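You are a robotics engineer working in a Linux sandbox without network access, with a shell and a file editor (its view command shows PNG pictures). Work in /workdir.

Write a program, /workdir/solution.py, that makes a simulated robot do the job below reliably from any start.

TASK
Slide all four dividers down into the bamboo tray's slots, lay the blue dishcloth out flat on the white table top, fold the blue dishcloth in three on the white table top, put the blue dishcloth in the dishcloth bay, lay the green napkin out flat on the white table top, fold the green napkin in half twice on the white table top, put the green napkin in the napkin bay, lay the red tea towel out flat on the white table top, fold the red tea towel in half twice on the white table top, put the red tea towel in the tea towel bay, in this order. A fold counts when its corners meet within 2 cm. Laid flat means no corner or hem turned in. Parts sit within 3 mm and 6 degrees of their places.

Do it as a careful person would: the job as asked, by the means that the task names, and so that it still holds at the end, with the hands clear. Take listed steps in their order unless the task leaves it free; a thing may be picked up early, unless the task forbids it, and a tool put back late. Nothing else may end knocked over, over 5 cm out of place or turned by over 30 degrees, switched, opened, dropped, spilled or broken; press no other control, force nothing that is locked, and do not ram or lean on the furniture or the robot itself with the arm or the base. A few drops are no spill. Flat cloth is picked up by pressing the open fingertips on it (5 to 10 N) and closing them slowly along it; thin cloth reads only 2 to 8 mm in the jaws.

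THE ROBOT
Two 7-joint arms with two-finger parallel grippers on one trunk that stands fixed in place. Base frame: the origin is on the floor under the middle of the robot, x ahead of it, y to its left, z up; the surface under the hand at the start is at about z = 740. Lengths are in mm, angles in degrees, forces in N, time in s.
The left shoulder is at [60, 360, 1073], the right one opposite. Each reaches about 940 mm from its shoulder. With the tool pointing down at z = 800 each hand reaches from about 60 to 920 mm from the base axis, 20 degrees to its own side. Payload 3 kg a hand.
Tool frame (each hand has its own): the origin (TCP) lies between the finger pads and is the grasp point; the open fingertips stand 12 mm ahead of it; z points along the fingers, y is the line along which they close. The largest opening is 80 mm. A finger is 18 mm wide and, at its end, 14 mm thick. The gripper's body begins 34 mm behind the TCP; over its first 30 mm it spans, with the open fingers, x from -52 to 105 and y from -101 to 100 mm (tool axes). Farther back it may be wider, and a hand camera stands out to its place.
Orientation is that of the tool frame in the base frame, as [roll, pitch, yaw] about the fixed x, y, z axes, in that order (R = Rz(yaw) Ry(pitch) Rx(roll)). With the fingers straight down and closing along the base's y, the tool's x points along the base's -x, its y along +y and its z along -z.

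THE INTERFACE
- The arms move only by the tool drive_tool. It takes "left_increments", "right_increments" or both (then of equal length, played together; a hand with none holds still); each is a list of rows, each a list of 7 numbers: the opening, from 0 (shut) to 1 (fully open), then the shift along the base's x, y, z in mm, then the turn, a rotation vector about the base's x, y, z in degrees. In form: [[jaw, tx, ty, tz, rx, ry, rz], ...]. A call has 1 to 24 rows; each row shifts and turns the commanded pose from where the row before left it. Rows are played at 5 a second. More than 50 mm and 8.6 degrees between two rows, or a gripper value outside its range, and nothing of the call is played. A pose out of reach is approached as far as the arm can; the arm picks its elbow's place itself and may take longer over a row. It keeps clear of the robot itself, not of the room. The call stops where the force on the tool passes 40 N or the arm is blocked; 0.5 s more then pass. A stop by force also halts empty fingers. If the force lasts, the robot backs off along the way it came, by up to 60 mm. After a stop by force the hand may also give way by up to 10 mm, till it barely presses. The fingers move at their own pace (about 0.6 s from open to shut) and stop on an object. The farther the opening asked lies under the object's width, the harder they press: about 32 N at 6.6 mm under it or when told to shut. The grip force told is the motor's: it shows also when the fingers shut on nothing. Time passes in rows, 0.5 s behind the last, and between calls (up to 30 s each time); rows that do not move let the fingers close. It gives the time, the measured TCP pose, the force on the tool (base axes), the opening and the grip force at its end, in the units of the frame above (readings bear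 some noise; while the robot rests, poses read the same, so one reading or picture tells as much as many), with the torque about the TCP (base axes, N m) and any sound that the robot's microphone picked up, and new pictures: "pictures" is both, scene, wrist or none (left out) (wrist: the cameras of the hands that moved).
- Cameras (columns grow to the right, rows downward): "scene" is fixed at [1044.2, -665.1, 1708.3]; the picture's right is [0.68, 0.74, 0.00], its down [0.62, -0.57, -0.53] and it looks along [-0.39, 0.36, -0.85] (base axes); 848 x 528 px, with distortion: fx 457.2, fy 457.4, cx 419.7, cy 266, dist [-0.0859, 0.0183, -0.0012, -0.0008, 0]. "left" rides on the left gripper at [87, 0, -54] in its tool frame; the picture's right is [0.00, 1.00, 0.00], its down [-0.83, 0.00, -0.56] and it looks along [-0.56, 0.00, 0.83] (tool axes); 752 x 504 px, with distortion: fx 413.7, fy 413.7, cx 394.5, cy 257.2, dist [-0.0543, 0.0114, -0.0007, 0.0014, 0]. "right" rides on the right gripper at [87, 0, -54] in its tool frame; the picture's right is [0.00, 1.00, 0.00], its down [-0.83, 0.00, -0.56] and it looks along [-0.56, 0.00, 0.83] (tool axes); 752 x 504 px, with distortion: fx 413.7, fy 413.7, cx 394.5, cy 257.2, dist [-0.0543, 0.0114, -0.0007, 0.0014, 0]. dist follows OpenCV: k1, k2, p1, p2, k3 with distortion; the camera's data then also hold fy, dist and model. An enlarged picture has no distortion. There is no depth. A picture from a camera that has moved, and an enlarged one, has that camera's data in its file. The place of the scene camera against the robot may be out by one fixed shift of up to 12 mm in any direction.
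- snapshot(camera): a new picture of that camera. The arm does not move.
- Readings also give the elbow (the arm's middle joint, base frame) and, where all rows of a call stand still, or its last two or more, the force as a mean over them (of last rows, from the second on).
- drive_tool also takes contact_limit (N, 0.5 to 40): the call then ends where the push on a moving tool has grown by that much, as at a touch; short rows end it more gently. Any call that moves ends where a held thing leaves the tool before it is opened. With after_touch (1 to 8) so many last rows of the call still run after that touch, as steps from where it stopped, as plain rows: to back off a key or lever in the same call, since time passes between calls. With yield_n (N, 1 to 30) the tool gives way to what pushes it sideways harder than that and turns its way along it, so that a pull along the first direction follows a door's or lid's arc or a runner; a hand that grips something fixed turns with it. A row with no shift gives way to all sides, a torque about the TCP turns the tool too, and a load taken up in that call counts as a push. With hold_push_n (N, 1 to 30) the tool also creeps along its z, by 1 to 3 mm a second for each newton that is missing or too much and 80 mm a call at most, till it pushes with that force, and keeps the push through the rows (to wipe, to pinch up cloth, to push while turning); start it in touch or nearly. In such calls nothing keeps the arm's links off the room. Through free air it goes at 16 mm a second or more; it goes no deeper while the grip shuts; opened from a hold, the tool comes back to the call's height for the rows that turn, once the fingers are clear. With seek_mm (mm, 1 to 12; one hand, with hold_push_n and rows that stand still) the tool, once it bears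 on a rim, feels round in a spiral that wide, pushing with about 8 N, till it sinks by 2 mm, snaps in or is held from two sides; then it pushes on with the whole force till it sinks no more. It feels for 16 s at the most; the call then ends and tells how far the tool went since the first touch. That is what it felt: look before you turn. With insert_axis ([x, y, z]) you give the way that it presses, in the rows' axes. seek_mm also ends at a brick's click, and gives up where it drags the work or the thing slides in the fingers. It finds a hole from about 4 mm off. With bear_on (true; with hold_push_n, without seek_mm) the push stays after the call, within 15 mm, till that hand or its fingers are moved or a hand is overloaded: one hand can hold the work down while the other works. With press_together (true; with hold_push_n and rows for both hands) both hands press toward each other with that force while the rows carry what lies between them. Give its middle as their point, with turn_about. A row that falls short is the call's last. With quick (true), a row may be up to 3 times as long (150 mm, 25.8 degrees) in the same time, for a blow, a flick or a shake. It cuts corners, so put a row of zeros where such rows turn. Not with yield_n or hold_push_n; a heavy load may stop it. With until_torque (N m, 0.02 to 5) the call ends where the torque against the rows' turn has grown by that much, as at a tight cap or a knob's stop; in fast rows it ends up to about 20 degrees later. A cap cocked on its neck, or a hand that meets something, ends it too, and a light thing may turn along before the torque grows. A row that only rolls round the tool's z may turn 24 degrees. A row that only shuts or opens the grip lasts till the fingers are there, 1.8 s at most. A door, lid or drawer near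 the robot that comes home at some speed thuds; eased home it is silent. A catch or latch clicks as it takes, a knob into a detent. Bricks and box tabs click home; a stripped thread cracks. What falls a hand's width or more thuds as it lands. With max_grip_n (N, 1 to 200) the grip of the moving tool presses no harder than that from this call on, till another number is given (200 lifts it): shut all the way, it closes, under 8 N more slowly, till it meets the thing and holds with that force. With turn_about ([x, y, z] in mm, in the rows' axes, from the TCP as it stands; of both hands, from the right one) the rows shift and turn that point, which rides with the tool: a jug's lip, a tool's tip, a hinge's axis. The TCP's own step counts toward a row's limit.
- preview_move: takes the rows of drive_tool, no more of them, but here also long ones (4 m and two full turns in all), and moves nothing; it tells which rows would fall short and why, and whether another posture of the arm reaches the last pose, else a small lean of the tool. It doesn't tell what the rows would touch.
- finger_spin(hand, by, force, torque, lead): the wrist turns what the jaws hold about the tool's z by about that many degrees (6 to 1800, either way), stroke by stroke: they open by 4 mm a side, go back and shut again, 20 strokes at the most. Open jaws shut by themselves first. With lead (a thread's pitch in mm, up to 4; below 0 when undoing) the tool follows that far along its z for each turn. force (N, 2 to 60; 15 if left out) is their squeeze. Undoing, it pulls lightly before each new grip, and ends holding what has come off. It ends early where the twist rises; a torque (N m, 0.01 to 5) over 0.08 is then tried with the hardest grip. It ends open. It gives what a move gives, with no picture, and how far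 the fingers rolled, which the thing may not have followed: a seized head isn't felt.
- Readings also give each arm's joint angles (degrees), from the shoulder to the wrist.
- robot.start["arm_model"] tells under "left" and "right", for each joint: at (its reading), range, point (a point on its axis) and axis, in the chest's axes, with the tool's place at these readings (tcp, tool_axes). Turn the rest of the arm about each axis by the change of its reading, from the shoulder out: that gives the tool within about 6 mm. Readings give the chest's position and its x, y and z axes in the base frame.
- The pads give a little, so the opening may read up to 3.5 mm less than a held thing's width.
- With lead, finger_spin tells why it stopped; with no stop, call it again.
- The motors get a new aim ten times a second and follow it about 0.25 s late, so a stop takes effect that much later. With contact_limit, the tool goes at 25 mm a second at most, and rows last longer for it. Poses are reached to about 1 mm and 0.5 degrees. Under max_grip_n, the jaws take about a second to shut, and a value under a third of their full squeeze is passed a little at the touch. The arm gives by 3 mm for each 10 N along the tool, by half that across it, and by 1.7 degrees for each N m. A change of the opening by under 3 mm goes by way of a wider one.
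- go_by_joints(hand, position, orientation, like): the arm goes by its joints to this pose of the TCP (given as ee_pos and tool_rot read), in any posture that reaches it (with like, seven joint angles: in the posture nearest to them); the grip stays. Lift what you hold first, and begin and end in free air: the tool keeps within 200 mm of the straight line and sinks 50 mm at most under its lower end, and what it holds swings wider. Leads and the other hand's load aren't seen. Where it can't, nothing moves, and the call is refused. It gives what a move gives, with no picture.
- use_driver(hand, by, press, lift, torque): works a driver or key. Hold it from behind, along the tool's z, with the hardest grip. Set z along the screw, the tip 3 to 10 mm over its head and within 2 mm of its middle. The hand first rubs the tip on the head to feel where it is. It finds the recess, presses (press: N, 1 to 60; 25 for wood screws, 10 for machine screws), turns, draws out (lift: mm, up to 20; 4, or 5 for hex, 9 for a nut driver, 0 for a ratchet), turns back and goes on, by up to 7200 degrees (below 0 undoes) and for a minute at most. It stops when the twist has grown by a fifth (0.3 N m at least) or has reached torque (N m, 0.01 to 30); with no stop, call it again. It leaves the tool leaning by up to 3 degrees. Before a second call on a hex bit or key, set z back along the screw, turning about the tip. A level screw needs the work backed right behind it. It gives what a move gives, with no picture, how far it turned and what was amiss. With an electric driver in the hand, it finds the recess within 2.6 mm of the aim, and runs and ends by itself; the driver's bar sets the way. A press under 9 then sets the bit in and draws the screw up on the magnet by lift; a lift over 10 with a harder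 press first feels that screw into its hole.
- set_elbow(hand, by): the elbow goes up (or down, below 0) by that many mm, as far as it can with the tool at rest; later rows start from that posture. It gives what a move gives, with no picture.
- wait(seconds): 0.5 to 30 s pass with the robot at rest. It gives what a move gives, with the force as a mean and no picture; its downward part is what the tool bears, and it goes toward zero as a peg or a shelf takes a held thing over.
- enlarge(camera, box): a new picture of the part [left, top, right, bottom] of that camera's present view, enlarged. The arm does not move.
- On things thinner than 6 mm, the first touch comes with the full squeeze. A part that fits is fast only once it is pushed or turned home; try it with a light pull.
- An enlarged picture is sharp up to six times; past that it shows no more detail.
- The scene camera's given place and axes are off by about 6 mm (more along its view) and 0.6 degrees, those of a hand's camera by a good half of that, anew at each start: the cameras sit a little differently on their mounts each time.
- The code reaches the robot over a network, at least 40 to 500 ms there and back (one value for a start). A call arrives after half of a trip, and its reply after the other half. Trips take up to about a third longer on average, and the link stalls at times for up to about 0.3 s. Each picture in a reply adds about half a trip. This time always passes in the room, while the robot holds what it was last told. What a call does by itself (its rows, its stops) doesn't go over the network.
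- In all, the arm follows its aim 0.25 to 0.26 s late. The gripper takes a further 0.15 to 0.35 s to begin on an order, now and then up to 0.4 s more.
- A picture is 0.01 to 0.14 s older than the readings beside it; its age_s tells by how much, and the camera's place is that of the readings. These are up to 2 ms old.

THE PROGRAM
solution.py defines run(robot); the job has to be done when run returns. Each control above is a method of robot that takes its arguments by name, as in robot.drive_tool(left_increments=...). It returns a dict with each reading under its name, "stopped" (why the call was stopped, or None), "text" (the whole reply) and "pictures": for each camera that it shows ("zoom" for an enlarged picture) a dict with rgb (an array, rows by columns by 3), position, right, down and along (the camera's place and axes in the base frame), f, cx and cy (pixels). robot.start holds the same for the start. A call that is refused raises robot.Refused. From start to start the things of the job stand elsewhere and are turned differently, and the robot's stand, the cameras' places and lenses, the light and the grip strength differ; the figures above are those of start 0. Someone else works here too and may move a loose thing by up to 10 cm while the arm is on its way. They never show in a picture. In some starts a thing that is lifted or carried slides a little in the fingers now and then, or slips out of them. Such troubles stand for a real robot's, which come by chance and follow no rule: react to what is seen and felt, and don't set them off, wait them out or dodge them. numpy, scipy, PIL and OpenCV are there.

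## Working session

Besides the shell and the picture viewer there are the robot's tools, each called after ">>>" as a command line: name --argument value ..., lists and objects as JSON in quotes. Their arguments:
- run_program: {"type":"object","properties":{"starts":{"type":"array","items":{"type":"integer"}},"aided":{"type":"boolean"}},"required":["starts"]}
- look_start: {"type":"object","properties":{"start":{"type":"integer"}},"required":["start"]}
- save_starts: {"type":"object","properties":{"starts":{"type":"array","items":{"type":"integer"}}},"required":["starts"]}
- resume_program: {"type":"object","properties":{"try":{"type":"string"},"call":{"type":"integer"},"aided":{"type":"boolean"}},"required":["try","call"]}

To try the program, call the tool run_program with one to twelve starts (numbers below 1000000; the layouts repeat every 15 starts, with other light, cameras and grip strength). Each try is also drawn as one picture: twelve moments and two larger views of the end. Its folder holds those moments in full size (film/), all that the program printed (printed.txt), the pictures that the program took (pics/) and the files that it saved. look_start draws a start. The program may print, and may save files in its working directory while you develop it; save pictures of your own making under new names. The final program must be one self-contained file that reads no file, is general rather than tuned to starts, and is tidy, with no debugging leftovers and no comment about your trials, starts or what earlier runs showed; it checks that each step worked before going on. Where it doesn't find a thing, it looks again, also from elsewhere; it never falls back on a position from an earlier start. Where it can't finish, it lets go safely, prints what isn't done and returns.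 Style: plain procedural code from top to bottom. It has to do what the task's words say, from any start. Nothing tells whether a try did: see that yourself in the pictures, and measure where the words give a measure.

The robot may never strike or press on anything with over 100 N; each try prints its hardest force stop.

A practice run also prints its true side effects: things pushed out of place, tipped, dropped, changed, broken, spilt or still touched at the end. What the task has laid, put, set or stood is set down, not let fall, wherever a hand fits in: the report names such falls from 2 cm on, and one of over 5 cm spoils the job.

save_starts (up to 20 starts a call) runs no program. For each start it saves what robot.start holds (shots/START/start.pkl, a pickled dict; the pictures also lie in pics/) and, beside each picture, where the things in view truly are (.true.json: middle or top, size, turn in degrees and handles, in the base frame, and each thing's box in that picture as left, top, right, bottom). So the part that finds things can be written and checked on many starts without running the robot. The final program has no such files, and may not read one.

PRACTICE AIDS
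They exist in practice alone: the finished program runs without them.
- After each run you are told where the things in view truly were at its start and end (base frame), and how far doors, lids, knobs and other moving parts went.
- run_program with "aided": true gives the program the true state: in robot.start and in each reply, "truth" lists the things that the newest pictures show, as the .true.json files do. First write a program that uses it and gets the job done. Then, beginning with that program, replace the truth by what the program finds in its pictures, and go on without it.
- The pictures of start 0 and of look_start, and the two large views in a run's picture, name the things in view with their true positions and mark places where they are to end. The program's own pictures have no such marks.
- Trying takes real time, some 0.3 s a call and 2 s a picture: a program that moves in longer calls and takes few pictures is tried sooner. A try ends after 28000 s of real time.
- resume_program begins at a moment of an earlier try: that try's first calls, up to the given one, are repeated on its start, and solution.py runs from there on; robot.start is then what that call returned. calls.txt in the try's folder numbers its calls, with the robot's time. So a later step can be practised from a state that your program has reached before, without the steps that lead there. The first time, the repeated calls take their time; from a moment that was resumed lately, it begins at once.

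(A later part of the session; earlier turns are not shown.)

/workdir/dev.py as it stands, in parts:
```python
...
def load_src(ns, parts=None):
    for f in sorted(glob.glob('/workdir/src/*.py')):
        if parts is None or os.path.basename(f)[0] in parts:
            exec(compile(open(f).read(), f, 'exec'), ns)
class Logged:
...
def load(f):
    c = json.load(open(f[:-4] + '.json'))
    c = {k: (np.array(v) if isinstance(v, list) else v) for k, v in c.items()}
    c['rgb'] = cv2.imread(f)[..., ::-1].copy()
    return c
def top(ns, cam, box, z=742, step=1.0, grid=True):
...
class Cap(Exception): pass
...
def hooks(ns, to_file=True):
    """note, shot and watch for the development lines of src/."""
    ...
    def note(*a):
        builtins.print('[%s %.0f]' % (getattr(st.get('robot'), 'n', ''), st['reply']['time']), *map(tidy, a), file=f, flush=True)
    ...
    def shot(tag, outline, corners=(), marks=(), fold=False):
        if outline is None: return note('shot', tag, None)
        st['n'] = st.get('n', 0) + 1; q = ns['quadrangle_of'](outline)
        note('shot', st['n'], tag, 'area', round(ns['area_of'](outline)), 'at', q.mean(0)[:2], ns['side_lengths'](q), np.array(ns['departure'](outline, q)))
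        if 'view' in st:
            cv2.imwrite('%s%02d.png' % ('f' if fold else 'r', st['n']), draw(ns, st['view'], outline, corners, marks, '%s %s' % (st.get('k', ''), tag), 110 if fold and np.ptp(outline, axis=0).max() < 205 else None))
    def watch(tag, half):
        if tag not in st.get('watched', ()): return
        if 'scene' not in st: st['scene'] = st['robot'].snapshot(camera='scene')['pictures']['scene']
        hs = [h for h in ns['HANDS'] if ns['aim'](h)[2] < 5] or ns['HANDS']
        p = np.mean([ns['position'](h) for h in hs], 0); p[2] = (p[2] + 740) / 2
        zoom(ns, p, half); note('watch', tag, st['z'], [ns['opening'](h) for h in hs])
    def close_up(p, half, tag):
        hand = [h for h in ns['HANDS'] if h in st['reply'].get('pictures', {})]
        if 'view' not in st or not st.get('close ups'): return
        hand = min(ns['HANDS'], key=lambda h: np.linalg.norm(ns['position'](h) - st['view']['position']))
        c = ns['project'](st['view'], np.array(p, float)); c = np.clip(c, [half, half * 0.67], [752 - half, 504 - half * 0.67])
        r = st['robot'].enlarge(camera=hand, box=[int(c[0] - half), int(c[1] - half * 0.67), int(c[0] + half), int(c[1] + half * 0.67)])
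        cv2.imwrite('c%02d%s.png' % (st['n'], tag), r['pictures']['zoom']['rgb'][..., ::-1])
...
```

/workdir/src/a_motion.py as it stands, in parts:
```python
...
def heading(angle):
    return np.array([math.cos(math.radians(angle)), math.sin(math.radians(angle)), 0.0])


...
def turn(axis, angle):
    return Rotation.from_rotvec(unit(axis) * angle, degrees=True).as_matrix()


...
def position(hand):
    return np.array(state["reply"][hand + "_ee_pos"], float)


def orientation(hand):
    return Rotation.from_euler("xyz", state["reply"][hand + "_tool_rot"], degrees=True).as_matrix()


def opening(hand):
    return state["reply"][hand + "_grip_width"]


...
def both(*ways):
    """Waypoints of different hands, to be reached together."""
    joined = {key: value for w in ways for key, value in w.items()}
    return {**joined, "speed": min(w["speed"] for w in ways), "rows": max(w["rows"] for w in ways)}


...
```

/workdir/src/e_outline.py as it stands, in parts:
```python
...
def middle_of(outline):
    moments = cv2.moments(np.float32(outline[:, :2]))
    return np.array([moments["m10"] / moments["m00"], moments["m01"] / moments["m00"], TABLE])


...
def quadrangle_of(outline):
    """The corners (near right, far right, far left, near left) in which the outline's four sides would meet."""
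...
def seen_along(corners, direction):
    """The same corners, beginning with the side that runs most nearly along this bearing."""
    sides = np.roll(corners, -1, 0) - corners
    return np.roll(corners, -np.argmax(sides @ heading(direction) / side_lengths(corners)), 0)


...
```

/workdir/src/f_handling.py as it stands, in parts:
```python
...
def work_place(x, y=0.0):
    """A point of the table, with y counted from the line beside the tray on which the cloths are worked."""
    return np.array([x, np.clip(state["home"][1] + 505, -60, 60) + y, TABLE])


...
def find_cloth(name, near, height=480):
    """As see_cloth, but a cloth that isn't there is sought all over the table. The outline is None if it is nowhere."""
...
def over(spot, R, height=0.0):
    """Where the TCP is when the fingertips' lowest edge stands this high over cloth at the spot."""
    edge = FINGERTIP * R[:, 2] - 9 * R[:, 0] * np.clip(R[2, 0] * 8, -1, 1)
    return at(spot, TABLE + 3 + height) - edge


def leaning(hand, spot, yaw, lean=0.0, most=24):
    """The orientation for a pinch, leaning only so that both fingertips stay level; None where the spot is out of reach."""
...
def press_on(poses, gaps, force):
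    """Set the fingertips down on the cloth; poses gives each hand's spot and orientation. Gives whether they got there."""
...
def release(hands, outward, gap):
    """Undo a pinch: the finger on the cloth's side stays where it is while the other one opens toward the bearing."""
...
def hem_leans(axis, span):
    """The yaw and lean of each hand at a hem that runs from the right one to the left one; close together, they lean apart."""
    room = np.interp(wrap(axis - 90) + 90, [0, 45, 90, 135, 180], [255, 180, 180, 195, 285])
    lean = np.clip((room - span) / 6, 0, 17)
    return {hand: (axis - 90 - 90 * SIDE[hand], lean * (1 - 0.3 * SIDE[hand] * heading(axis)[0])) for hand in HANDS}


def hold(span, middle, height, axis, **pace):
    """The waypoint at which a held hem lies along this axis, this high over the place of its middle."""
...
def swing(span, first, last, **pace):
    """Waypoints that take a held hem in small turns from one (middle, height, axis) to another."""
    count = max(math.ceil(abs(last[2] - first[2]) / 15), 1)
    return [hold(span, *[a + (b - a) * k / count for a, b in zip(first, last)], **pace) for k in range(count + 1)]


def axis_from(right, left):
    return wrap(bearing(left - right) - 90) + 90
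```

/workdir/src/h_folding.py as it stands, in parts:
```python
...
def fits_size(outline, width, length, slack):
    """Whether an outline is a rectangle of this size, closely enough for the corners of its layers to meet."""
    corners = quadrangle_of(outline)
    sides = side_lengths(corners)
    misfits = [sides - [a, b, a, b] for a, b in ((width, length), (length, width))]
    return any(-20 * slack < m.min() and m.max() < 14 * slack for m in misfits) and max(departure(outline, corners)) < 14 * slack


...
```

```bash
cd /workdir && sed -n 143,148p runs/034_start138/calls.txt; grep -n "left \|calibrated" runs/034_start138/notes.txt | head -3; grep -n "flat > folded once" runs/034_start13[89]/notes.txt runs/034_start134/notes.txt; cat > rs.py <<'EOF'
"""Shared set-up of resumed experiments."""
import sys, re, traceback, numpy as np, cv2, dev
def setup(ns, robot, folder):
    robot = dev.Logged(robot); ns['begin'](robot); st = ns['state']
    for line in open('/workdir/runs/%s/notes.txt' % folder):
        g = [np.array(x.split(), float) for x in re.findall(r'\[([-0-9. e]+)\]', line)[1:]]
        if ' calibrated ' in line: st['tray'] = g[0]; st['home'] = g[0].copy(); st['mount']['right'] = g[1]; st['edge'] = float(line.split()[-1])
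        elif re.match(r'\[\d+ \d+\] left \d+ \[', line): st['mount']['left'] = g[0]
    st['way round'] = 1; st['filled'] = [0, 1, 2, 3]; st['k'] = folder[-3:]; st['close ups'] = True
    return robot
def wrists(ns, tag):
    st = ns['state']; st['w'] = st.get('w', 0) + 1
    r = ns['go'](ns['both'](*[ns['way'](h) for h in ns['HANDS']]), pictures='wrist')
    ims = [r['pictures'][h]['rgb'][100:, 100:650, ::-1].copy() for h in ns['HANDS']]
    for im, h in zip(ims, ns['HANDS']): cv2.putText(im, '%s %s %.1f' % (tag, h[0], ns['opening'](h)), (5, 40), 0, 0.7, (0, 0, 255), 2)
    cv2.imwrite('w%02d.png' % st['w'], np.hstack(ims))
EOF
cat > exp10.py <<'EOF'
import sys, time, os, traceback
sys.path.insert(0, '/workdir')
import dev, rs
dev.load_src(globals()); dev.hooks(globals())
def take_end(outline, gap, depth, force, tilt, shift):
    corners = seen_along(quadrangle_of(outline), 45)
    right, left = at(corners[0], TABLE), at(corners[3], TABLE)
    axis = axis_from(right, left); u = heading(axis - 90)
    spots = {"left": left - 3 * heading(axis) + depth * u, "right": right + 5 * heading(axis) + depth * u}
    leans = hem_leans(axis, np.linalg.norm(spots["left"] - spots["right"]))
    poses = {h: (s, turn(heading(axis), -tilt) @ leaning(h, s, *leans[h], most=36)) for h, s in spots.items()}
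    press_on(poses, dict.fromkeys(HANDS, gap), force)
    z = [position(h)[2] for h in HANDS]
    p = {h: aim(h)[0] for h in HANDS}
    go(both(*[way(h, jaw=gap * 7 / 8) for h in HANDS]), both(*[way(h, p[h] + 0.88 * shift * u, jaw=0, rows=7) for h in HANDS]),
       both(*[way(h, p[h] + shift * u) for h in HANDS]), both(*[way(h, rows=2) for h in HANDS]), hold_push_n=force)
    l, r = (at(position(h) - over([0, 0], orientation(h)), TABLE) for h in HANDS)
    note('end', z, [position(h)[2] for h in HANDS], [opening(h) for h in HANDS], l - spots['left'], r - spots['right'], state['reply']['stopped'])
    return np.linalg.norm(l - r) + 1, (l + r) / 2, axis_from(r, l)
def see(name, near, tag):
    outline, _ = find_cloth(name, near, 400); shot(tag, outline, marks=quadrangle_of(outline), fold=True); return outline
def zigzag(name, span, middle, axis, bite):
    edge, long = state['edge'], CLOTHS[name]['sides'][1]
    free = long - bite; height = free + 25; u = heading(axis - 90)
    go(hold(span, middle + 0.3 * free * u, 0.6 * free, axis, speed=150), *swing(span, (middle + 0.75 * free * u, height, axis), (work_place(600), height, 90), speed=150))
    rs.wrists(globals(), 'hung'); watch('hung', 120)
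    tail = edge + 50 if long < 300 else edge + 25; far = tail + free
    go(hold(span, work_place(edge - 50), height, 90, speed=200), hold(span, work_place(edge - 50), 0.6 * free, 90, speed=200), hold(span, work_place(edge - 50), 0.6 * free, 90, rows=3),
       hold(span, work_place(edge + 0.5 * free), 35, 90, speed=150), hold(span, work_place(far), 14, 90, speed=150))
    watch('drawn', 120)
    crease = tail + long / 2; radius = far - crease
    go(*[hold(span, work_place(crease + s * radius), h, 90, speed=120) for s, h in ((0.6, 0.5 * radius), (0, 0.7 * radius), (-0.6, 0.5 * radius), (-0.92, 18), (-1, 9))])
    rs.wrists(globals(), 'down'); watch('down', 80)
    release(HANDS, 180, 40)
    return work_place(tail + long / 4)
def run(robot):
    robot = rs.setup(globals(), robot, '034_start138'); name = 'green napkin'
    state['watched'] = ('hung', 'drawn', 'down')
    try:
        near = work_place(665, 20)
        outline = see(name, near, 'start')
        if not fits_size(outline, 125, 250, 1.5): return
        variants = [(40, 12, 4, 0, 16), (40, 12, 6, 2.5, 16), (56, 10, 8, 1, 0), (40, 12, 7, 1.5, 16)]
        for k, v in enumerate(variants):
            span, middle, axis = take_end(outline, *v)
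            if k == len(variants) - 1: break
            go(hold(span, middle + 15 * heading(axis - 90), 55, axis, speed=100))
            rs.wrists(globals(), str(v))
            go(hold(span, middle, 4, axis, speed=100))
            release(HANDS, axis + 90, v[0])
            outline = see(name, near, str(v))
        near = zigzag(name, span, middle, axis, 30)
        outline = see(name, near, 'folded'); close_up(middle_of(outline), 120, 't')
    except Exception:
        note(traceback.format_exc())
EOF
cp exp10.py solution.py
```

```text
143 356.9 s drive_tool
144 358.3 s drive_tool
145 361.4 s drive_tool
146 362.6 s enlarge
147 366.6 s drive_tool
148 368.2 s drive_tool
1:[7 18] calibrated [ 750.9 -454.2  740.     0.     0.     0. ] 571 [-0.4  2.7  2.5 -0.1 -0.2  0.1] [0.21, 0.01] 460.0
21:[87 195] left 357 [-2.4  0.9 -6.9 -0.8  0.2 -0.6]
33:[121 303] stretched 189 191 [1.4, 2.4] stopped in row 4 (left hand): the force on the tool changed by as much
runs/034_start138/notes.txt:43:[145 361] shot 6 flat > folded once area 31968 at [664.1  64.9] [127.8 258.4 122.7 251.6] [5.7 7.6]
runs/034_start139/notes.txt:60:[207 482] shot 8 flat > folded once area 50288 at [665.6  70.6] [377.3 132.1 377.4 134.3] [4.3 4. ]
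runs/034_start134/notes.txt:79:[261 698] shot 16 flat > folded once area 32216 at [666.4  65.3] [125.5 257.4 126.5 253.7] [2.8 1.9]
```

>>> resume_program --try "034_start138" --call 145

```text
start 138: the program ran to its end; ended at 341 s after 2 calls; force stops 3, the hardest at 49 N; side effects: none; picture: runs/035_start138/film.png
truly, at the start (base frame, mm): tray divider middle [541.0, -120.0, 760.0], turned -78.0 degrees; tray divider middle [614.0, -92.0, 760.0], turned -92.0 degrees; tray divider middle [669.0, -19.0, 760.0], turned 87.0 degrees; tray divider middle [838.0, -93.0, 760.0], turned -64.0 degrees; blue dishcloth middle [570.0, 202.0, 756.0]; white table top top [820.0, -100.0, 740.0], turned -90.0 degrees; dishcloth bay top [575.0, -455.0, 745.0], turned -90.0 degrees; green napkin middle [791.0, 194.0, 757.0]; napkin bay top [725.0, -455.0, 745.0], turned -90.0 degrees; red tea towel middle [697.0, 456.0, 760.0]; tea towel bay top [902.0, -455.0, 745.0], turned -90.0 degrees; bamboo drawer tray middle [752.0, -455.0, 763.0], turned -90.0 degrees
truly, at the end (base frame, mm): tray divider middle [512.0, -456.0, 786.0], turned -89.0 degrees; tray divider middle [654.0, -113.0, 746.0], turned -92.0 degrees; tray divider middle [811.0, -454.0, 765.0], turned 90.0 degrees; tray divider middle [991.0, -453.0, 765.0], turned -90.0 degrees; blue dishcloth middle [569.0, -704.0, 760.0]; white table top top [820.0, -100.0, 740.0], turned -90.0 degrees; dishcloth bay top [575.0, -454.0, 745.0], turned -90.0 degrees; green napkin middle [708.0, 206.0, 749.0]; napkin bay top [725.0, -453.0, 745.0], turned -90.0 degrees; red tea towel middle [697.0, 456.0, 760.0]; tea towel bay top [901.0, -453.0, 745.0], turned -90.0 degrees;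 bamboo drawer tray middle [751.0, -453.0, 763.0], turned -90.0 degrees
```

```bash
cd /workdir; cat runs/035_start138/notes.txt; for s in 132 135 138 143; do tail -1 runs/034_start$s/calls.log | cut -c1-40; stat -c '%w %y' runs/034_start$s/calls.log; done; nproc
```

```text
[2 340] shot 1 start area 19893 at [729.4 184. ] [252.7 133.2 252.7 133.2] [65.7 94.2]
351 real 3005 sim 816.5 drive_tool rows 
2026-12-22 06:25:05.546752759 +0000 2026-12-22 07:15:10.371149585 +0000
283 real 3006 sim 740.6 drive_tool rows 
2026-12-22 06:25:06.766752801 +0000 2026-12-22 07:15:12.662856397 +0000
292 real 2708 sim 740.2 drive_tool rows 
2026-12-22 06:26:20.146755330 +0000 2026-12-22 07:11:27.659039242 +0000
288 real 2719 sim 741.6 drive_tool rows 
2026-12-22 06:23:57.726750421 +0000 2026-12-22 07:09:16.554844124 +0000
2
```

```bash
cd /workdir && for r in 013 031 032 034; do echo "== $r"; for d in runs/${r}_*; do echo -n "${d##*start}: "; grep -h " insert " $d/notes.txt | python3 -c "
import sys,re
o=[]
for l in sys.stdin:
    m=re.search(r'insert (\d) (\S+)? ?\[([^\]]*)\]',l)
    if m: v=m.group(3).split(); o.append('%s/%s%s'%(m.group(1),m.group(2),'' if float(v[-1])<4 else 'X'))
print(' '.join(o))"; done; done; for s in 132 134 135 137 138 139 142 143; do grep -h " insert " runs/034_start$s/notes.txt | cut -c1-150; done; diff old/src_0520/d_dividers.py src/d_dividers.py
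```

```text
== 013
48: 
49: 
50: 
51: 
52: 
53: 
54: 
55: 
56: 
57: 
58: 
59: 
== 031
100: 0/None 1/None 2/NoneX 2/NoneX 2/NoneX 2/None 3/NoneX 3/None
101: 0/None 1/None 2/None 3/None
102: 0/None 1/None 2/None 3/None
103: 0/None 1/None 2/None 3/None
104: 0/None 1/None 2/None 3/None
105: 0/None 1/None 2/None 3/None
106: 0/None 1/None 2/None 3/None
107: 0/None 1/NoneX 1/None 2/None 3/NoneX 3/None
96: 0/NoneX 0/None 1/None 2/None 3/NoneX
97: 0/None 1/None 2/None 3/NoneX 3/None
98: 0/None 1/None 2/NoneX 2/NoneX 2/None 3/NoneX
99: 0/NoneX 0/None 1/NoneX 1/NoneX 1/NoneX 1/NoneX 1/NoneX 1/NoneX 1/NoneX 1/None 2/None 3/None
== 032
108: 0/None 1/None 2/NoneX 2/NoneX 2/None 3/None
109: 0/None 1/None 2/None 3/None
110: 0/None 1/None 2/NoneX 2/NoneX 2/NoneX 2/NoneX 2/NoneX 2/NoneX 2/None 3/NoneX
111: 0/None 1/None 2/None 3/None
112: 0/None 1/None 2/None 3/None
113: 0/None 1/None 2/None 3/NoneX 3/None
114: 0/None 1/None 2/None 3/None
115: 0/None 1/None 2/None 3/None
116: 0/NoneX 0/None 1/None 2/None 3/None
117: 0/NoneX 0/None 1/None 2/None 3/None
118: 0/None 1/None 2/None 3/None
119: 0/None 1/None 2/NoneX 2/None 3/None
== 034
132: 0/-1.2 1/-1.2 2/-1.2 3/1.0
133: 0/1.0 1/1.0X 1/-3.2 2/1.0X 2/-1.2 3/-1.2X
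134: 0/-1.2X 0/1.0 1/-1.2 2/-1.2 3/-1.2
135: 0/-1.2 1/-1.2 2/-1.2 3/-1.2
136: 0/1.0X 0/-3.2X 0/-1.2X 0/1.0X 0/-3.2 1/-1.2 2/-1.2X 2/1.0X 2/-3.2
137: 0/-1.2 1/-1.2X 1/-3.2 2/-1.2X 2/1.0X 2/-3.2 3/-1.2
138: 0/-1.2 1/-1.2 2/-1.2 3/-1.2
139: 0/-1.2 1/-1.2X 1/1.0 2/-1.2X 2/1.0 3/-1.2
140: 0/-1.2 1/-1.2 2/-1.2 3/-1.2X
141: 0/-3.2 1/1.0 2/-1.2 3/-1.2X
142: 0/-1.2 1/-1.2X 1/1.0X 1/-3.2 2/-1.2 3/-1.2
143: 0/-1.2 1/-1.2X 1/-3.2 2/-1.2 3/-1.2
[20 46] insert 0 -1.2 [-1.5 -4.  -0.2] [-0.2 -2.7  0.6 -2.3] [5.4 0.6 3.9 2.3] -0.05 11.5
[34 74] insert 1 -1.2 [-3.6 -9.3 -0.1] [-0.7 -2.1 -0.7  0. ] [4.4 0.3 1.6 0.5] -0.03 11.5
[48 103] insert 2 -1.2 [-4.6 -9.7 -0.3] [ 0.  -2.8  1.4 -2.7] [5.5 1.1 2.3 0.4] 0.04 11.4
[85 171] insert 3 1.0 [ -4.2 -10.   -0.3] [-0.6 -2.  -0.3  1.1] [6.9 0.5 1.  1. ] 0.04 11.3
[20 53] insert 0 -1.2 [-2.3 -4.9 22.8] [-0.6  0.  -0.1 -2.7] [4.7 0.8 5.1 2.8] 0.04 11.8
[37 95] insert 0 1.0 [-1.8 -5.  -0.1] [-1.1  0.3  2.8 -3. ] [5.7 0.8 3.6 0.8] 0.18 11.6
[50 126] insert 1 -1.2 [-3.6 -9.9 -0.1] [-0.9 -0.9  0.7 -0.7] [ 4.5  0.5  2.3 -1.1] -0.22 11.5
[63 156] insert 2 -1.2 [ -4.1 -10.4   0.1] [-0.7 -3.  -0.3 -0.8] [ 4.6 -0.3  2.  -0.9] -0.12 11.9
[91 216] insert 3 -1.2 [-2.8 -7.7  0. ] [ 0.5  0.  -1.8  0.4] [ 6.7 -0.2  2.8  0.7] 0.0 11.5
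[26 64] insert 0 -1.2 [-1.5 -3.7  0.4] [-1.1 -0.6  5.9 -3.3] [5.8 0.2 3.4 3. ] 0.12 11.5
[44 103] insert 1 -1.2 [ -4.1 -10.4   0.1] [ 1.  -2.8 -1.8 -1.1] [4.9 0.9 1.3 0.9] -0.04 11.2
[57 131] insert 2 -1.2 [-4.7 -9.5  0.1] [-0.3 -2.5 -0.3 -0.1] [ 6.1 -0.2  2.7 -1. ] -0.03 11.4
[76 170] insert 3 -1.2 [ -4.7 -10.9   0.3] [-0.4 -0.8 -0.2 -0.3] [ 5.8  0.9  1.5 -0.1] -0.04 11.3
[20 48] insert 0 -1.2 [-2.1 -4.7  0. ] [-0.1 -0.3  0.3 -0.3] [ 5.5 -0.5  2.8  2.9] -0.14 12.0
[33 76] insert 1 -1.2 [-1.8 -3.  20.7] [ 0.1 -0.2 -0.9  0.7] [2.8 0.  3.8 0.7] 0.27 11.5
[82 198] insert 1 -3.2 [-3.6 -8.3 -0.2] [-0.9 -2.   0.1 -0.3] [4.6 0.1 1.9 2.5] -0.11 12.0
[95 223] insert 2 -1.2 [-3.  -3.8 19.8] [ 1.2 -0.1  0.6  2.2] [ 1.9 -0.6  2.   3.7] 0.28 11.9
[112 262] insert 2 1.0 [-1.7 -3.  20.6] [0.6 0.6 1.9 0.8] [3.8 0.4 4.1 1.1] 0.03 11.7
[129 301] insert 2 -3.2 [-1.9 -5.6 -0.2] [-0.5 -2.  -0.1  0.3] [ 5.   0.8  3.3 -1.4] 0.04 11.4
[156 356] insert 3 -1.2 [-4.3 -8.9  0. ] [-0.2 -2.7  0.3  0.4] [ 5.6  0.7  2.5 -1.3] 0.03 11.6
[20 52] insert 0 -1.2 [-3.  -8.9  0.1] [-0.5 -0.5  1.8 -2.2] [4.1 1.2 3.1 0.3] 0.19 11.7
[33 81] insert 1 -1.2 [-2.5 -5.6 -0.1] [-1.3 -0.9  2.2 -1.8] [3.7 1.1 3.6 3. ] -0.2 11.7
[47 111] insert 2 -1.2 [-3.  -9.4  0.1] [-0.8 -3.9 -0.2 -1.2] [4.2 0.2 1.4 0.8] -0.09 11.7
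[74 168] insert 3 -1.2 [ -4.2 -11.7   0.2] [-0.6 -0.8 -0.9 -0.8] [ 5.7  0.4  1.6 -0.6] -0.01 11.6
[20 45] insert 0 -1.2 [ -4.3 -10.6  -0.2] [-0.1 -0.1 -0.7  0.3] [ 4.4  0.3  1.4 -0.9] 0.19 11.6
[34 72] insert 1 -1.2 [-1.8 -4.2 23.9] [ 1.3 -1.6  2.6 -2.3] [7.  0.  2.3 2.4] 0.1 11.4
[52 109] insert 1 1.0 [-2.6 -5.2 -0.2] [-1.3 -0.7  3.5  2.4] [ 3.9  0.8  1.8 -0.9] 0.03 11.5
[65 132] insert 2 -1.2 [-3.3 -4.6 20.9] [-1.1 -0.9  3.7 -3.8] [ 0.8  0.8  3.  -4.3] 0.03 11.8
[82 169] insert 2 1.0 [-2.8 -7.5  0. ] [-0.1 -3.   1.2 -1.9] [ 5.3 -0.1  1.6  1.9] -0.13 11.6
[109 219] insert 3 -1.2 [-1.8 -7.2  0.2] [-0.6  1.   0.1 -0.4] [5.8 0.5 2.7 1.8] -0.01 11.7
[20 50] insert 0 -1.2 [-2.  -3.9  0. ] [-0.9  0.6  1.7 -3. ] [5.4 0.7 2.9 1.4] -0.32 11.7
[34 78] insert 1 -1.2 [-2.4 -3.7 20.8] [ 1.1 -1.5  2.1 -3.8] [ 1.   0.8  2.  -3. ] 0.16 11.8
[52 118] insert 1 1.0 [-3.  -3.9 20.4] [ 0.1  0.2  0.9 -2.9] [ 1.1  0.1  1.7 -3.7] -0.14 11.6
[70 159] insert 1 -3.2 [-4.  -9.2  0. ] [-0.1  1.3  0.3 -2.9] [ 4.2 -0.7  0.8 -0.8] 0.12 11.7
[83 185] insert 2 -1.2 [-1.9 -4.8 -0.3] [-3.7 -0.5  3.7 -1.5] [5.5 1.  3.3 0.1] -0.01 11.6
[110 236] insert 3 -1.2 [-2.7 -9.4  0.1] [-0.1  0.1 -0.5  0.4] [6.9 0.5 4.1 0.4] 0.0 11.6
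[20 48] insert 0 -1.2 [-2.7 -5.5  0. ] [0.1 0.4 0.8 2.5] [5.1 1.3 4.3 1.4] 0.2 11.5
[33 75] insert 1 -1.2 [-3.  -4.4 21.2] [ 0.7 -0.5  0.6 -1.9] [ 1.4  0.4  1.8 -4.2] -0.14 12.1
[60 131] insert 1 -3.2 [ -4.1 -10.5  -0.1] [-0.3 -1.2  0.4  0.5] [4.8 0.1 1.7 1.6] -0.02 11.5
[73 161] insert 2 -1.2 [-3.  -9.7  0. ] [-0.3 -2.4  0.2  1. ] [4.6 0.1 2.7 0.2] 0.05 12.0
[100 215] insert 3 -1.2 [-3.1 -9.7  0. ] [-1.  -2.   0.1  0.5] [4.7 0.5 2.  0. ] -0.02 11.9
21a22,23
>                  look("right", pose[:2] + [-80, 170], 420, 90),
>                  look("right", pose[:2] + [-80, -150], 420, 90),
179,180c181,182
< def insert_divider(n):
<     """Slide the held divider into slot n.
---
> def insert_divider(n, shift):
>     """Slide the held divider into slot n, beginning this far across from the slot's middle.
194c196
<     edge = middle - 3 * across + (TRAY_RIM + 1.2) * UP
---
>     edge = middle + shift * across + (TRAY_RIM + 1.2) * UP
203c205
<     go(rolled(edge, 15, rows=3), rolled(edge - 2 * along - 11 * across, 15, rows=7), hold_push_n=3)
---
>     go(rolled(edge, 15, rows=3), rolled(edge - 2 * along - (shift + 13) * across, 15, rows=7), hold_push_n=3)
211c213
<     note("insert", n, np.round([z1 - z0, z2 - z0, position("right")[2] - seat], 1), f0, f1, state["reply"]["right_torque"][0], opening("right"))
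---
>     note("insert", n, shift, np.round([z1 - z0, z2 - z0, position("right")[2] - seat], 1), f0, f1, state["reply"]["right_torque"][0], opening("right"))
319,320c321,322
<     filled, waiting, doubt, fruitless = state["filled"], [], False, 0
<     for _ in range(40):
---
>     filled, waiting, doubt, fruitless, failures = state["filled"], [], False, 0, 0
>     for _ in range(60):
348c350
<         if pose is not None and insert_divider(n):
---
>         if pose is not None and insert_divider(n, (-1.2, 1.0, -3.2)[failures % 3]):
349a352
>             failures = 0
351c354
<         waiting, doubt = [], pose is None
---
>         waiting, doubt, failures = [], pose is None, failures + (pose is not None)
```

```bash
cd /workdir && sed -n 1,240p src/c_wood.py
```

```text
# ---------------------------------------------------------------- finding the tray and the dividers

# A pose is (x, y, z, yaw, pitch, roll), with the thing's own x along its long side.
# A shape is a list of boxes (x0, x1, y0, y1, z0, z1) in the thing's own axes, each with the test for its colour.
TRAY_LENGTH, TRAY_WIDTH, TRAY_FLOOR, TRAY_RIM = 504.0, 316.0, 5.0, 46.0
TRAY = [((-252, 252, -158, 158, 0, 5), is_bamboo), ((-252, 252, -158, -150, 0, 46), is_bamboo),
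        ((-252, 252, 150, 158, 0, 46), is_bamboo)]
SLOTS = (-240.5, -113.5, 59.5, 240.0)
BAYS = {"blue dishcloth": (-177.0, 115.0), "green napkin": (-27.0, 161.0), "red tea towel": (150.0, 168.0)}
DIVIDER_LENGTH, DIVIDER_THICKNESS, DIVIDER_HEIGHT = 299.0, 12.0, 41.0
# Sunlight turns walnut as yellow as bamboo in the shade, so a divider is sought with three limits for its hue.
DIVIDER_SHAPES = [[((-149.5, 149.5, -6, 6, -20.5, 20.5), lambda logs, hue=hue: is_walnut(logs, hue))] for hue in (44, 49, 55)]
DIVIDER = DIVIDER_SHAPES[-1]
ON_TABLE, ANYHOW = [0, 1, 3], [0, 1, 2, 3, 4, 5]


def axes_of(pose):
    return Rotation.from_euler("ZYX", pose[3:6], degrees=True).as_matrix()


def placed(pose, points):
    """Points given in a thing's own axes, in the base frame."""
    return np.asarray(points, float) @ axes_of(pose).T + pose[:3]


def own_axes(pose, points):
    return (np.asarray(points, float) - pose[:3]) @ axes_of(pose)


def distance_to(shape, pose, points):
    """How far each point is from a thing."""
    own = own_axes(pose, points)
    return np.min([np.linalg.norm(own - np.clip(own, box[::2], box[1::2]), axis=-1) for box, _ in shape], 0)


def slot_offset(n):
    return SLOTS[n] * state["way round"]


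def tray_shape():
    """The tray with the dividers that sit in it."""
    return TRAY + [((slot_offset(n) - 6, slot_offset(n) + 6, -149.5, 149.5, 5, 46), is_walnut) for n in state["filled"]]


def outline_points(shape, k, eye):
    """Points on the edges of box k that are outlines from the eye: (places, edge directions, the box's middle there)."""
    limits = np.reshape(shape[k][0], (3, 2)).astype(float)
    found = []
    for a in range(3):
        b, c = (a + 1) % 3, (a + 2) % 3
        length = limits[a, 1] - limits[a, 0]
        for i, j in ((0, 0), (0, 1), (1, 0), (1, 1)):
            facing = [(eye[m] - limits[m, n]) * (2 * n - 1) > 0 for m, n in ((b, i), (c, j))]
            if facing[0] != facing[1] and length > 10:
                for t in np.linspace(limits[a, 0] + 3.5, limits[a, 1] - 3.5, int(max(5, length / 10))):
                    p, middle = np.zeros(3), limits.mean(1)
                    p[[a, b, c]], middle[a] = (t, limits[b, i], limits[c, j]), t
                    found.append((p, np.eye(3)[a], middle))
    found = np.array(found)
    for box, _ in shape[:k] + shape[k + 1:]:
        with np.errstate(divide="ignore", invalid="ignore"):
            hits = (np.reshape(box, (3, 2)).T[:, None] + [[[-1.5]], [[1.5]]] - eye) / (found[:, 0] - eye)
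        found = found[~(hits.min(0).max(1) < np.minimum(hits.max(0).min(1), 1.0))]
    return found[:, 0], found[:, 1], found[:, 2]


def measure_outline(view, shape, k, pose, reach):
    """Where the colour of box k ends near its expected outline: model points, their pixels, and the outward normals."""
    points, directions, middles = outline_points(shape, k, own_axes(pose, view["position"]))
    if not len(points):
        return np.zeros((0, 3)), np.zeros((0, 2)), np.zeros((0, 2))
    pixel = project(view, placed(pose, points))
    along = project(view, placed(pose, points + directions)) - pixel
    along /= np.maximum(np.linalg.norm(along, axis=1, keepdims=True), 1e-9)
    normal = along[:, ::-1] * [1, -1]
    normal *= np.sign(((pixel - project(view, placed(pose, middles))) * normal).sum(1, keepdims=True))
    offsets = np.arange(-reach - 4, reach + 4.1, 0.5)
    lines = pixel[:, None] + offsets[None, :, None] * normal[:, None]
    colour = np.mean([sample(view["colour"], lines + m * along[:, None], 1) for m in (-2, -1, 0, 1, 2)], 0)
    usable, logs = sample(view["valid"], lines) > 0.99, np.log(colour)
    inside = shape[k][1](logs)
    edge = usable[:, :-16] & usable[:, 16:] & (inside[:, :-16] | inside[:, 3:-13]) & ~inside[:, 16:]
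    step = np.linalg.norm(np.sqrt(colour[:, 6:-10]) - np.sqrt(colour[:, 10:-6]), axis=-1)
    strength = step * edge * (1 - 0.5 * (offsets[8:-8] / reach) ** 2)
    kept, best = np.flatnonzero(strength.max(1) > 0.04), strength.argmax(1)
    window = colour[kept[:, None], best[kept, None] + np.arange(3, 14)]
    change = window[:, :1] - window[:, -1:]
    share = np.clip(((window - window[:, -1:]) * change).sum(2) / np.maximum((change ** 2).sum(2), 1e-9), 0, 1)
    shifts = offsets[best[kept] + 3] + 0.5 * (share.sum(1) - 0.5)
    return points[kept], pixel[kept] + shifts[:, None] * normal[kept], normal[kept]


def fit_outline(views, shape, pose, reaches, free=ON_TABLE, calibrate=False):
    """Refine a pose on the pictures' edges. Gives the pose, the edge points that agree, and the camera's mount."""
    start, free = np.r_[pose, np.zeros(6)], list(free) + list(range(6, 12)) * calibrate
    spread = np.array([20, 20, 10, 5, 5, 8, 2, 2, 2, 0.3, 0.3, 0.3])[free]
    best = start

    def changed(steps):
        values = start.copy()
        values[free] += steps * spread
        return values

    def mounted(values):
        return [remounted(v, values[6:]) for v in views] if calibrate else views

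    def misses(steps):
        values = changed(steps)
        parts = [((project(v, placed(values, points)) - pixels) * normals).sum(1)
                 for v, (points, pixels, normals) in zip(mounted(values), edges)]
        return np.concatenate(parts + [steps])

    steps = np.zeros(len(free))
    for reach in reaches:
        edges = [[np.concatenate(part) for part in
                  zip(*[measure_outline(v, shape, k, best, reach) for k in range(len(shape))])] for v in mounted(best)]
        if free:
            steps = optimize.least_squares(misses, steps, loss="cauchy", f_scale=reach / 3, ftol=1e-3, xtol=1e-3).x
            best = changed(steps)
    points = np.concatenate([e[0] for e in edges])
    return best[:6], points[np.abs(misses(steps)[:len(points)]) < 1.2], best[6:]


def best_rectangle(score, box, step, length, width, rim, bearings):
    """The pose at which a rectangle covers the most of the score while its rim covers the least."""
    half = int((math.hypot(length, width) / 2 + rim) / step) + 1
    xs, ys = np.meshgrid(*[np.arange(-half, half + 1) * step] * 2, indexing="ij")
    best = (-np.inf, None)
    for angle in bearings:
        u = heading(angle)
        beyond = np.maximum(np.abs(xs * u[0] + ys * u[1]) - length / 2, np.abs(ys * u[0] - xs * u[1]) - width / 2)
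        inside = np.clip(0.5 - beyond / step, 0, 1)
        ring = np.clip(0.5 - (beyond - rim) / step, 0, 1) - inside
        kernel = inside / inside.sum() - 0.5 * ring / ring.sum()
        response = cv2.filter2D(np.float32(score), -1, np.float32(kernel), borderType=cv2.BORDER_CONSTANT)
        i, j = np.unravel_index(response.argmax(), response.shape)
        if response[i, j] > best[0]:
            best = (response[i, j], np.array([box[0] + i * step, box[2] + j * step, TABLE, angle, 0, 0]))
    return best


def table_edge(views):
    """The x of the table's near edge, or None."""
    box = (330, 700, -700, 700)
    white = table_map(views, box, TABLE, 2, is_table)
    dark, pale = white < 0.3, white > 0.7
    rise = (dark[:-6] & dark[2:-4] & pale[4:-2] & pale[6:]).sum(1)
    return box[0] + 2 * (np.convolve(rise, np.ones(2), "same").argmax() + 3.0) if rise.max() > 40 else None


def search_tray(views):
    """The tray's rough pose from its colour, or None."""
    box = (150, 1150, -950, 50)
    score = np.nan_to_num(2 * table_map(views, box, TABLE + 20, 8, lambda logs: is_bamboo(logs) | is_walnut(logs)) - 1)
    score[:int((state["edge"] + 10 - box[0]) / 8)] = 0
    value, pose = best_rectangle(score, box, 8, TRAY_LENGTH, TRAY_WIDTH + 10, 30, np.arange(-39, 40, 3.0))
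    return pose if value > 0.45 else None


def tray_is_pinned(points):
    """Whether the edge points found fix the tray both lengthwise and across."""
    across = (np.abs(points[:, 1]) > 157).sum()
    return (np.abs(points[:, 1]) < 149).sum() >= 20 and across >= 25


def inside_tray(points, margin=0.0):
    own = own_axes(state["tray"], points)
    return (np.abs(own[..., 0]) < TRAY_LENGTH / 2 + margin) & (np.abs(own[..., 1]) < TRAY_WIDTH / 2 + margin)


def bars(cells, width, step):
    """The middles and bearings of bars of a divider's length and of this width that the points fill."""
    if len(cells) < 100:
        return []
    origin = cells.mean(0)
    cells = cells - origin
    half = int(np.linalg.norm(cells, axis=1).max()) + width
    counts = np.array([np.bincount(np.int32(cells @ heading(a + 90) + half + 0.5), minlength=2 * half + 2)
                       for a in np.arange(180) + 0.37], float)
    kernel = np.r_[[-0.06 * width] * 5, 0, 0, np.ones(width - 1), 0, 0, [-0.06 * width] * 5]
    response = ndimage.convolve1d(counts, kernel, axis=1) * step * step / (width * DIVIDER_LENGTH)
    peaks = np.argwhere((response == ndimage.maximum_filter(response, (9, 15))) & (response > 0.25))
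    found = []
    for angle, offset in sorted(peaks, key=lambda k: -response[tuple(k)])[:7]:
        u, v = heading(angle + 0.37), heading(angle + 90.37)
        along = cells[np.abs(cells @ v - (offset - half)) < width / 2] @ u
        filled = np.convolve(np.bincount(np.int32(along - along.min())), np.ones(int(DIVIDER_LENGTH)))
        middle = along.min() + np.flatnonzero(filled >= 0.99 * filled.max()).mean() + 1 - DIVIDER_LENGTH / 2
        found.append((origin + middle * u + (offset - half) * v, angle + 0.37))
    return found


def spine(pose):
    return placed(pose, [(x, 0, 0) for x in range(-140, 141, 10)])


def best_dividers(views, shape, guesses, reaches, free, least, known):
    """Those guesses that the pictures bear out once they are refined, the best first."""
    rated = []
    for guess in guesses:
        pose, points, _ = fit_outline(views, shape, guess, reaches, free)
        shown = np.concatenate([seen(v, spine(pose)) for v in views])
        walnut = np.concatenate([shape[0][1](sample(v["logs"], project(v, spine(pose)))) for v in views])
        lowest = pose[2] - np.abs(axes_of(pose)[2]) @ DIVIDER[0][0][1::2]
        borne = TABLE - 6 < lowest < TABLE + TRAY_RIM + 8 and (pose[0] > state["edge"] or inside_tray(pose[:3]))
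        if borne and shown.sum() >= 15 and walnut[shown].mean() > 0.8 and len(points) > least * shown.sum():
            rated.append((len(points), pose))
    found = []
    for _, pose in sorted(rated, key=lambda r: -r[0]):
        others = [(DIVIDER, other) for other in known + found] + [(tray_shape(), state["tray"])]
        if all((distance_to(*other, spine(pose)) < 2).mean() < 0.2 for other in others):
            found.append(pose)
    return found


def standing_dividers(views, box, least=0.8):
    """The dividers that stand on the table within the box (x0, x1, y0, y1); least is how plainly they must show."""
    box = (max(box[0], state["edge"] - 2), *box[1:])
    grid = plane_grid(box, TABLE + DIVIDER_HEIGHT / 2, 2.0)
    layers = np.array([table_map(views, box, TABLE + z, 2.0, DIVIDER[0][1]) for z in (12, 37)])
    solid = ~(layers < 0.9).any(0) & np.isfinite(layers).any(0) & ~inside_tray(grid, 5)
    guesses = [np.r_[middle, angle, 0, 0] for middle, angle in bars(grid[solid], 12, 2.0)]
    return best_dividers(views, DIVIDER, guesses, (5, 2), ON_TABLE, least, [])


def stray_dividers(views, shape, box, standing):
    """The dividers that lie or lean anywhere within the box, on the table or the tray, the plainest first."""
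    guesses = []
    for z in (8, 24, 40, 56):
        grid = plane_grid(box, TABLE + z, 3.0)
        searched = np.where(inside_tray(grid, 10), shape is not DIVIDER, grid[..., 0] > state["edge"])
        cells = grid[searched & (table_map(views, box, TABLE + z, 3.0, shape[0][1]) > 0.9)]
        for known, pose in [(DIVIDER, other) for other in standing] + [(tray_shape()[3:], state["tray"])]:
            if known and len(cells):
                cells = cells[distance_to(known, pose, cells + (25 - z) * UP) > 6]
        for width, roll in ((12, 0), (36, 90)):
            guesses += [np.r_[middle, angle, 0, roll] for middle, angle in bars(cells, width, 3.0)[:2]]
    return best_dividers(views, shape, guesses, (14, 7, 3, 2), ANYHOW, 0.7, standing)
```

```bash
cd /workdir && ls runs/034_start142/pics | head -30; sed -n 12,24p runs/034_start142/calls.log | cut -c1-330; sed -n 26,36p runs/034_start142/calls.log | cut -c1-330; cat pics.py | head -30
```

```text
000_left.json
000_left.png
000_right.json
000_right.png
000_scene.json
000_scene.png
001_left.json
001_left.png
001_right.json
001_right.png
002_right.json
002_right.png
004_right.json
004_right.png
005_right.json
005_right.png
006_right.json
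006_right.png
008_right.json
008_right.png
009_right.json
009_right.png
010_right.json
010_right.png
012_right.json
012_right.png
013_right.json
013_right.png
014_right.json
014_right.png
12 real 73 sim 31.8 drive_tool rows 3 {'pictures': 'wrist', 'quick': True} | r [541.4, -161.4, 876.4] [179.9, 0.2, -100.4] f [0.8, -0.8, 0.3] w 60.3 j [29, 14, -6, 134, 3, 33, -60]
13 real 75 sim 33.5 drive_tool rows 3 {} | r [539.0, -166.0, 799.4] [180.0, 0.2, -100.4] f [0.2, -0.3, 0.6] w 34.0 j [27, 24, -4, 133, 5, 23, -61]
14 real 76 sim 34.6 drive_tool rows 2 {} | r [541.9, -163.6, 775.8] [180.0, 0.2, -100.4] f [-1.6, 0.1, -0.3] w 34.0 j [27, 28, -4, 132, 6, 20, -62]
15 real 80 sim 35.7 drive_tool rows 1 {} | r [541.7, -163.4, 775.4] [180.0, 0.3, -100.4] f [-0.11, 0.0, 0.0] w 11.8 j [27, 28, -4, 132, 6, 20, -62]
16 real 83 sim 37.2 drive_tool rows 4 {} | r [558.4, -162.3, 845.0] [180.0, 0.2, -100.4] f [-0.6, 0.3, -1.3] w 11.7 j [26, 20, -5, 130, 4, 30, -60]
17 real 93 sim 42.6 drive_tool rows 23 {} | r [507.5, -500.4, 818.9] [-164.8, -0.6, -89.8] f [-0.9, 0.6, 1.7] w 12.0 j [-24, 17, 11, 149, 34, 0, -138]
18 real 100 sim 45.3 drive_tool rows 10 {'hold_push_n': 3} | r [499.4, -502.7, 816.9] [-164.5, 0.2, -89.9] f [5.4, 0.7, 2.9] w 11.7 j [-30, 17, 17, 150, 36, -1, -141]
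19 real 104 sim 47.0 drive_tool rows 5 {'hold_push_n': 3} | r [507.4, -502.5, 815.0] [179.7, 0.1, -90.2] f [2.9, -0.3, 0.7] w 11.7 j [-2, 17, -14, 142, 12, 22, -116]
20 real 109 sim 49.6 drive_tool rows 9 {'contact_limit': 8} | r [507.2, -501.2, 780.4] [179.8, -0.7, -90.3] f [0.0, 0.5, 0.6] w 11.7 j [-3, 23, -12, 142, 14, 16, -117] || stopped in row 9 (right hand): the force on the tool changed by as much as was asked; the commanded pose now lies on the row's line, as far along as the tool g
21 real 113 sim 50.8 drive_tool rows 2 {} | r [509.6, -507.2, 780.8] [179.4, -0.2, -89.8] f [-2.5, 1.5, -1.5] w 11.7 j [-4, 23, -11, 140, 14, 18, -118]
22 real 115 sim 52.3 drive_tool rows 3 {} | r [508.8, -508.9, 855.5] [179.4, -0.2, -89.8] f [-0.3, -0.1, -0.7] w 28.0 j [-1, 11, -16, 142, 6, 28, -112]
23 real 121 sim 54.6 drive_tool rows 4 {'pictures': 'wrist', 'quick': True} | r [758.4, -445.4, 1064.7] [-179.8, -33.9, -90.0] f [-0.1, 0.6, -0.3] w 79.6 j [16, 30, -19, 83, -26, 70, -81]
24 real 125 sim 56.6 drive_tool rows 5 {'pictures': 'wrist', 'quick': True} | r [637.2, -38.7, 1037.5] [-180.0, -34.6, -92.7] f [-0.3, -0.9, -0.3] w 79.6 j [43, 38, -8, 70, -22, 95, -50]
26 real 133 sim 61.4 drive_tool rows 3 {} | r [637.5, -83.8, 802.8] [-179.9, 0.1, -92.6] f [-0.6, -0.1, 0.2] w 33.8 j [26, 38, -1, 106, 1, 36, -62]
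27 real 134 sim 62.5 drive_tool rows 2 {} | r [635.0, -83.5, 774.5] [-179.9, 0.0, -92.6] f [-0.5, 0.1, -0.2] w 33.8 j [26, 41, -1, 106, 1, 33, -62]
28 real 138 sim 63.9 drive_tool rows 1 {} | r [635.1, -83.4, 775.0] [-179.9, 0.0, -92.6] f [0.34, -0.11, 0.44] w 11.6 j [26, 41, -1, 106, 1, 33, -62]
29 real 141 sim 65.4 drive_tool rows 4 {} | r [633.8, -83.2, 845.4] [-179.9, 0.0, -92.6] f [0.5, 0.1, -1.7] w 11.6 j [26, 33, 0, 108, 0, 40, -62]
30 real 153 sim 70.9 drive_tool rows 24 {} | r [632.2, -503.2, 818.8] [-164.9, -1.0, -89.7] f [0.4, -3.2, -0.4] w 11.6 j [-14, 28, 1, 128, 13, 10, -116]
31 real 156 sim 71.8 drive_tool rows 1 {} | r [632.1, -503.2, 818.4] [-164.9, -0.6, -89.7] f [1.1, -1.5, 2.1] w 11.8 j [-14, 28, 2, 128, 14, 10, -117]
32 real 161 sim 74.5 drive_tool rows 10 {'hold_push_n': 3} | r [620.1, -505.0, 816.0] [-165.1, -0.4, -89.5] f [1.0, 0.8, 2.0] w 11.8 j [-16, 27, 3, 130, 14, 9, -118]
33 real 165 sim 76.3 drive_tool rows 5 {'hold_push_n': 3} | r [629.0, -505.3, 814.7] [179.8, -0.2, -89.7] f [0.4, 0.5, 1.2] w 11.8 j [-8, 30, -6, 119, 5, 32, -108]
34 real 169 sim 78.0 drive_tool rows 9 {'contact_limit': 8} | r [629.8, -504.7, 800.8] [179.8, -0.3, -89.9] f [0.6, 0.2, 1.8] w 11.8 j [-8, 32, -6, 118, 5, 30, -108] || stopped in row 5 (right hand): the force on the tool changed by as much as was asked; the commanded pose now lies on the row's line, as far along as the tool got
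35 real 177 sim 81.6 drive_tool rows 14 {} | r [636.3, -85.0, 861.6] [-179.8, 0.8, -92.2] f [-0.7, 0.7, -1.0] w 11.8 j [24, 31, 2, 108, -1, 41, -62]
36 real 181 sim 82.7 drive_tool rows 2 {} | r [637.3, -80.5, 815.5] [-179.8, 0.9, -92.2] f [-0.9, 1.1, -0.5] w 11.8 j [24, 36, 2, 106, -1, 36, -62]
import glob, re, os
def pic_map(d):
    calls=[int(l.split()[0]) for l in open(d+'/calls.log') if re.search("pictures|enlarge|snapshot", l.split('|')[0])]
    idx=sorted({int(os.path.basename(f).split('_')[0]) for f in glob.glob(d+'/pics/*.png')}-{0})
    return {c:glob.glob(d+'/pics/%03d_*.png'%i) for c,i in zip(calls,idx)}, len(calls), len(idx)
def shot_pic(d, n):
    """the raw picture of shot n"""
    m,_,_=pic_map(d)
    for l in open(d+'/notes.txt'):
        k=re.match(r'\[(\d+) \d+\] shot %d '%n,l)
        if k:
            fs=m[max(c for c in m if c<=int(k.group(1)))]
            import json
            return min(fs,key=lambda f: json.load(open(f[:-4]+'.json'))['along'][2])
```

```bash
cd /workdir && cat > tmp/ribs.py <<'EOF'
import sys,glob,json; sys.path.insert(0,'/workdir')
import dev,cv2,numpy as np
ns={}; dev.load_src(ns)
best=[]
for f in glob.glob('runs/0*/pics/*_zoom.json'):
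    c=json.load(open(f))
    if 'position' not in c: continue
    p=np.array(c['position']); a=np.array(c['along']); t=(786-p[2])/a[2]; q=p+t*a
    if q[1]<-290 and q[1]>-720: best.append((t/c['f'],f,q.round()))
for b in sorted(best,key=lambda b:b[0])[:12]: print(b)
EOF
python3 tmp/ribs.py; ls runs/00[2-6]_*/*.png | head -30
```

```text
(np.float64(0.06580336120808639), 'runs/004_start5/pics/004_zoom.json', array([ 637., -310.,  786.]))
(np.float64(0.06637689401633018), 'runs/004_start0/pics/004_zoom.json', array([ 637., -411.,  786.]))
(np.float64(0.06693440428380187), 'runs/004_start0/pics/006_zoom.json', array([ 637., -701.,  786.]))
(np.float64(0.06714297312657301), 'runs/004_start5/pics/006_zoom.json', array([ 637., -602.,  786.]))
(np.float64(0.09882491549923966), 'runs/004_start0/pics/009_zoom.json', array([ 639., -523.,  786.]))
(np.float64(0.0994150072267837), 'runs/004_start5/pics/009_zoom.json', array([ 640., -419.,  786.]))
(np.float64(0.2682888881606586), 'runs/002_start0/pics/010_zoom.json', array([ 582., -555.,  786.]))
(np.float64(0.2926377280681359), 'runs/028_start90/pics/115_zoom.json', array([ 666., -310.,  786.]))
(np.float64(0.293295538036819), 'runs/028_start90/pics/109_zoom.json', array([ 666., -310.,  786.]))
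(np.float64(0.2948597573399562), 'runs/028_start90/pics/117_zoom.json', array([ 666., -310.,  786.]))
(np.float64(0.29556330987340196), 'runs/028_start90/pics/112_zoom.json', array([ 666., -310.,  786.]))
(np.float64(0.2997734844565147), 'runs/028_start90/pics/120_zoom.json', array([ 666., -310.,  786.]))
runs/002_start0/film.png
runs/003_start0/film.png
runs/003_start5/film.png
runs/004_start0/film.png
runs/004_start5/film.png
runs/005_start0/film.png
runs/005_start1/film.png
runs/005_start11/film.png
runs/005_start13/film.png
runs/005_start14/film.png
runs/005_start4/film.png
runs/005_start5/film.png
runs/005_start9/film.png
runs/006_start1/film.png
```

```bash
cd /workdir && cat > tmp/ribs2.py <<'EOF'
import sys,glob,json; sys.path.insert(0,'/workdir')
import dev,cv2,numpy as np
ns={}; dev.load_src(ns); ims=[]
for f,y in (('runs/004_start0/pics/004_zoom.png',-411),('runs/004_start0/pics/006_zoom.png',-701),('runs/004_start5/pics/004_zoom.png',-310)):
    cam=dev.load(f); print(cam['position'],cam['along'])
    box=(637-25,637+25,y-25,y+25)
    im=dev.top(ns,cam,box,786,0.1,False)
    for k in range(0,500,50): cv2.line(im,(k,0),(k,8),(0,0,255)); cv2.line(im,(0,k),(8,k),(0,0,255))
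    ims.append(im[:500,:500])
cv2.imwrite('tmp/m.png',np.hstack(ims))
EOF
python3 tmp/ribs2.py
```

```text
[ 637.2 -411.4  949.4] [-2.5e-03  1.0e-04 -1.0e+00]
[ 637.9 -701.3  951. ] [-2.5e-03 -2.0e-04 -1.0e+00]
[ 637.5 -309.7  948.1] [-0.0025 -0.0015 -1.    ]
```

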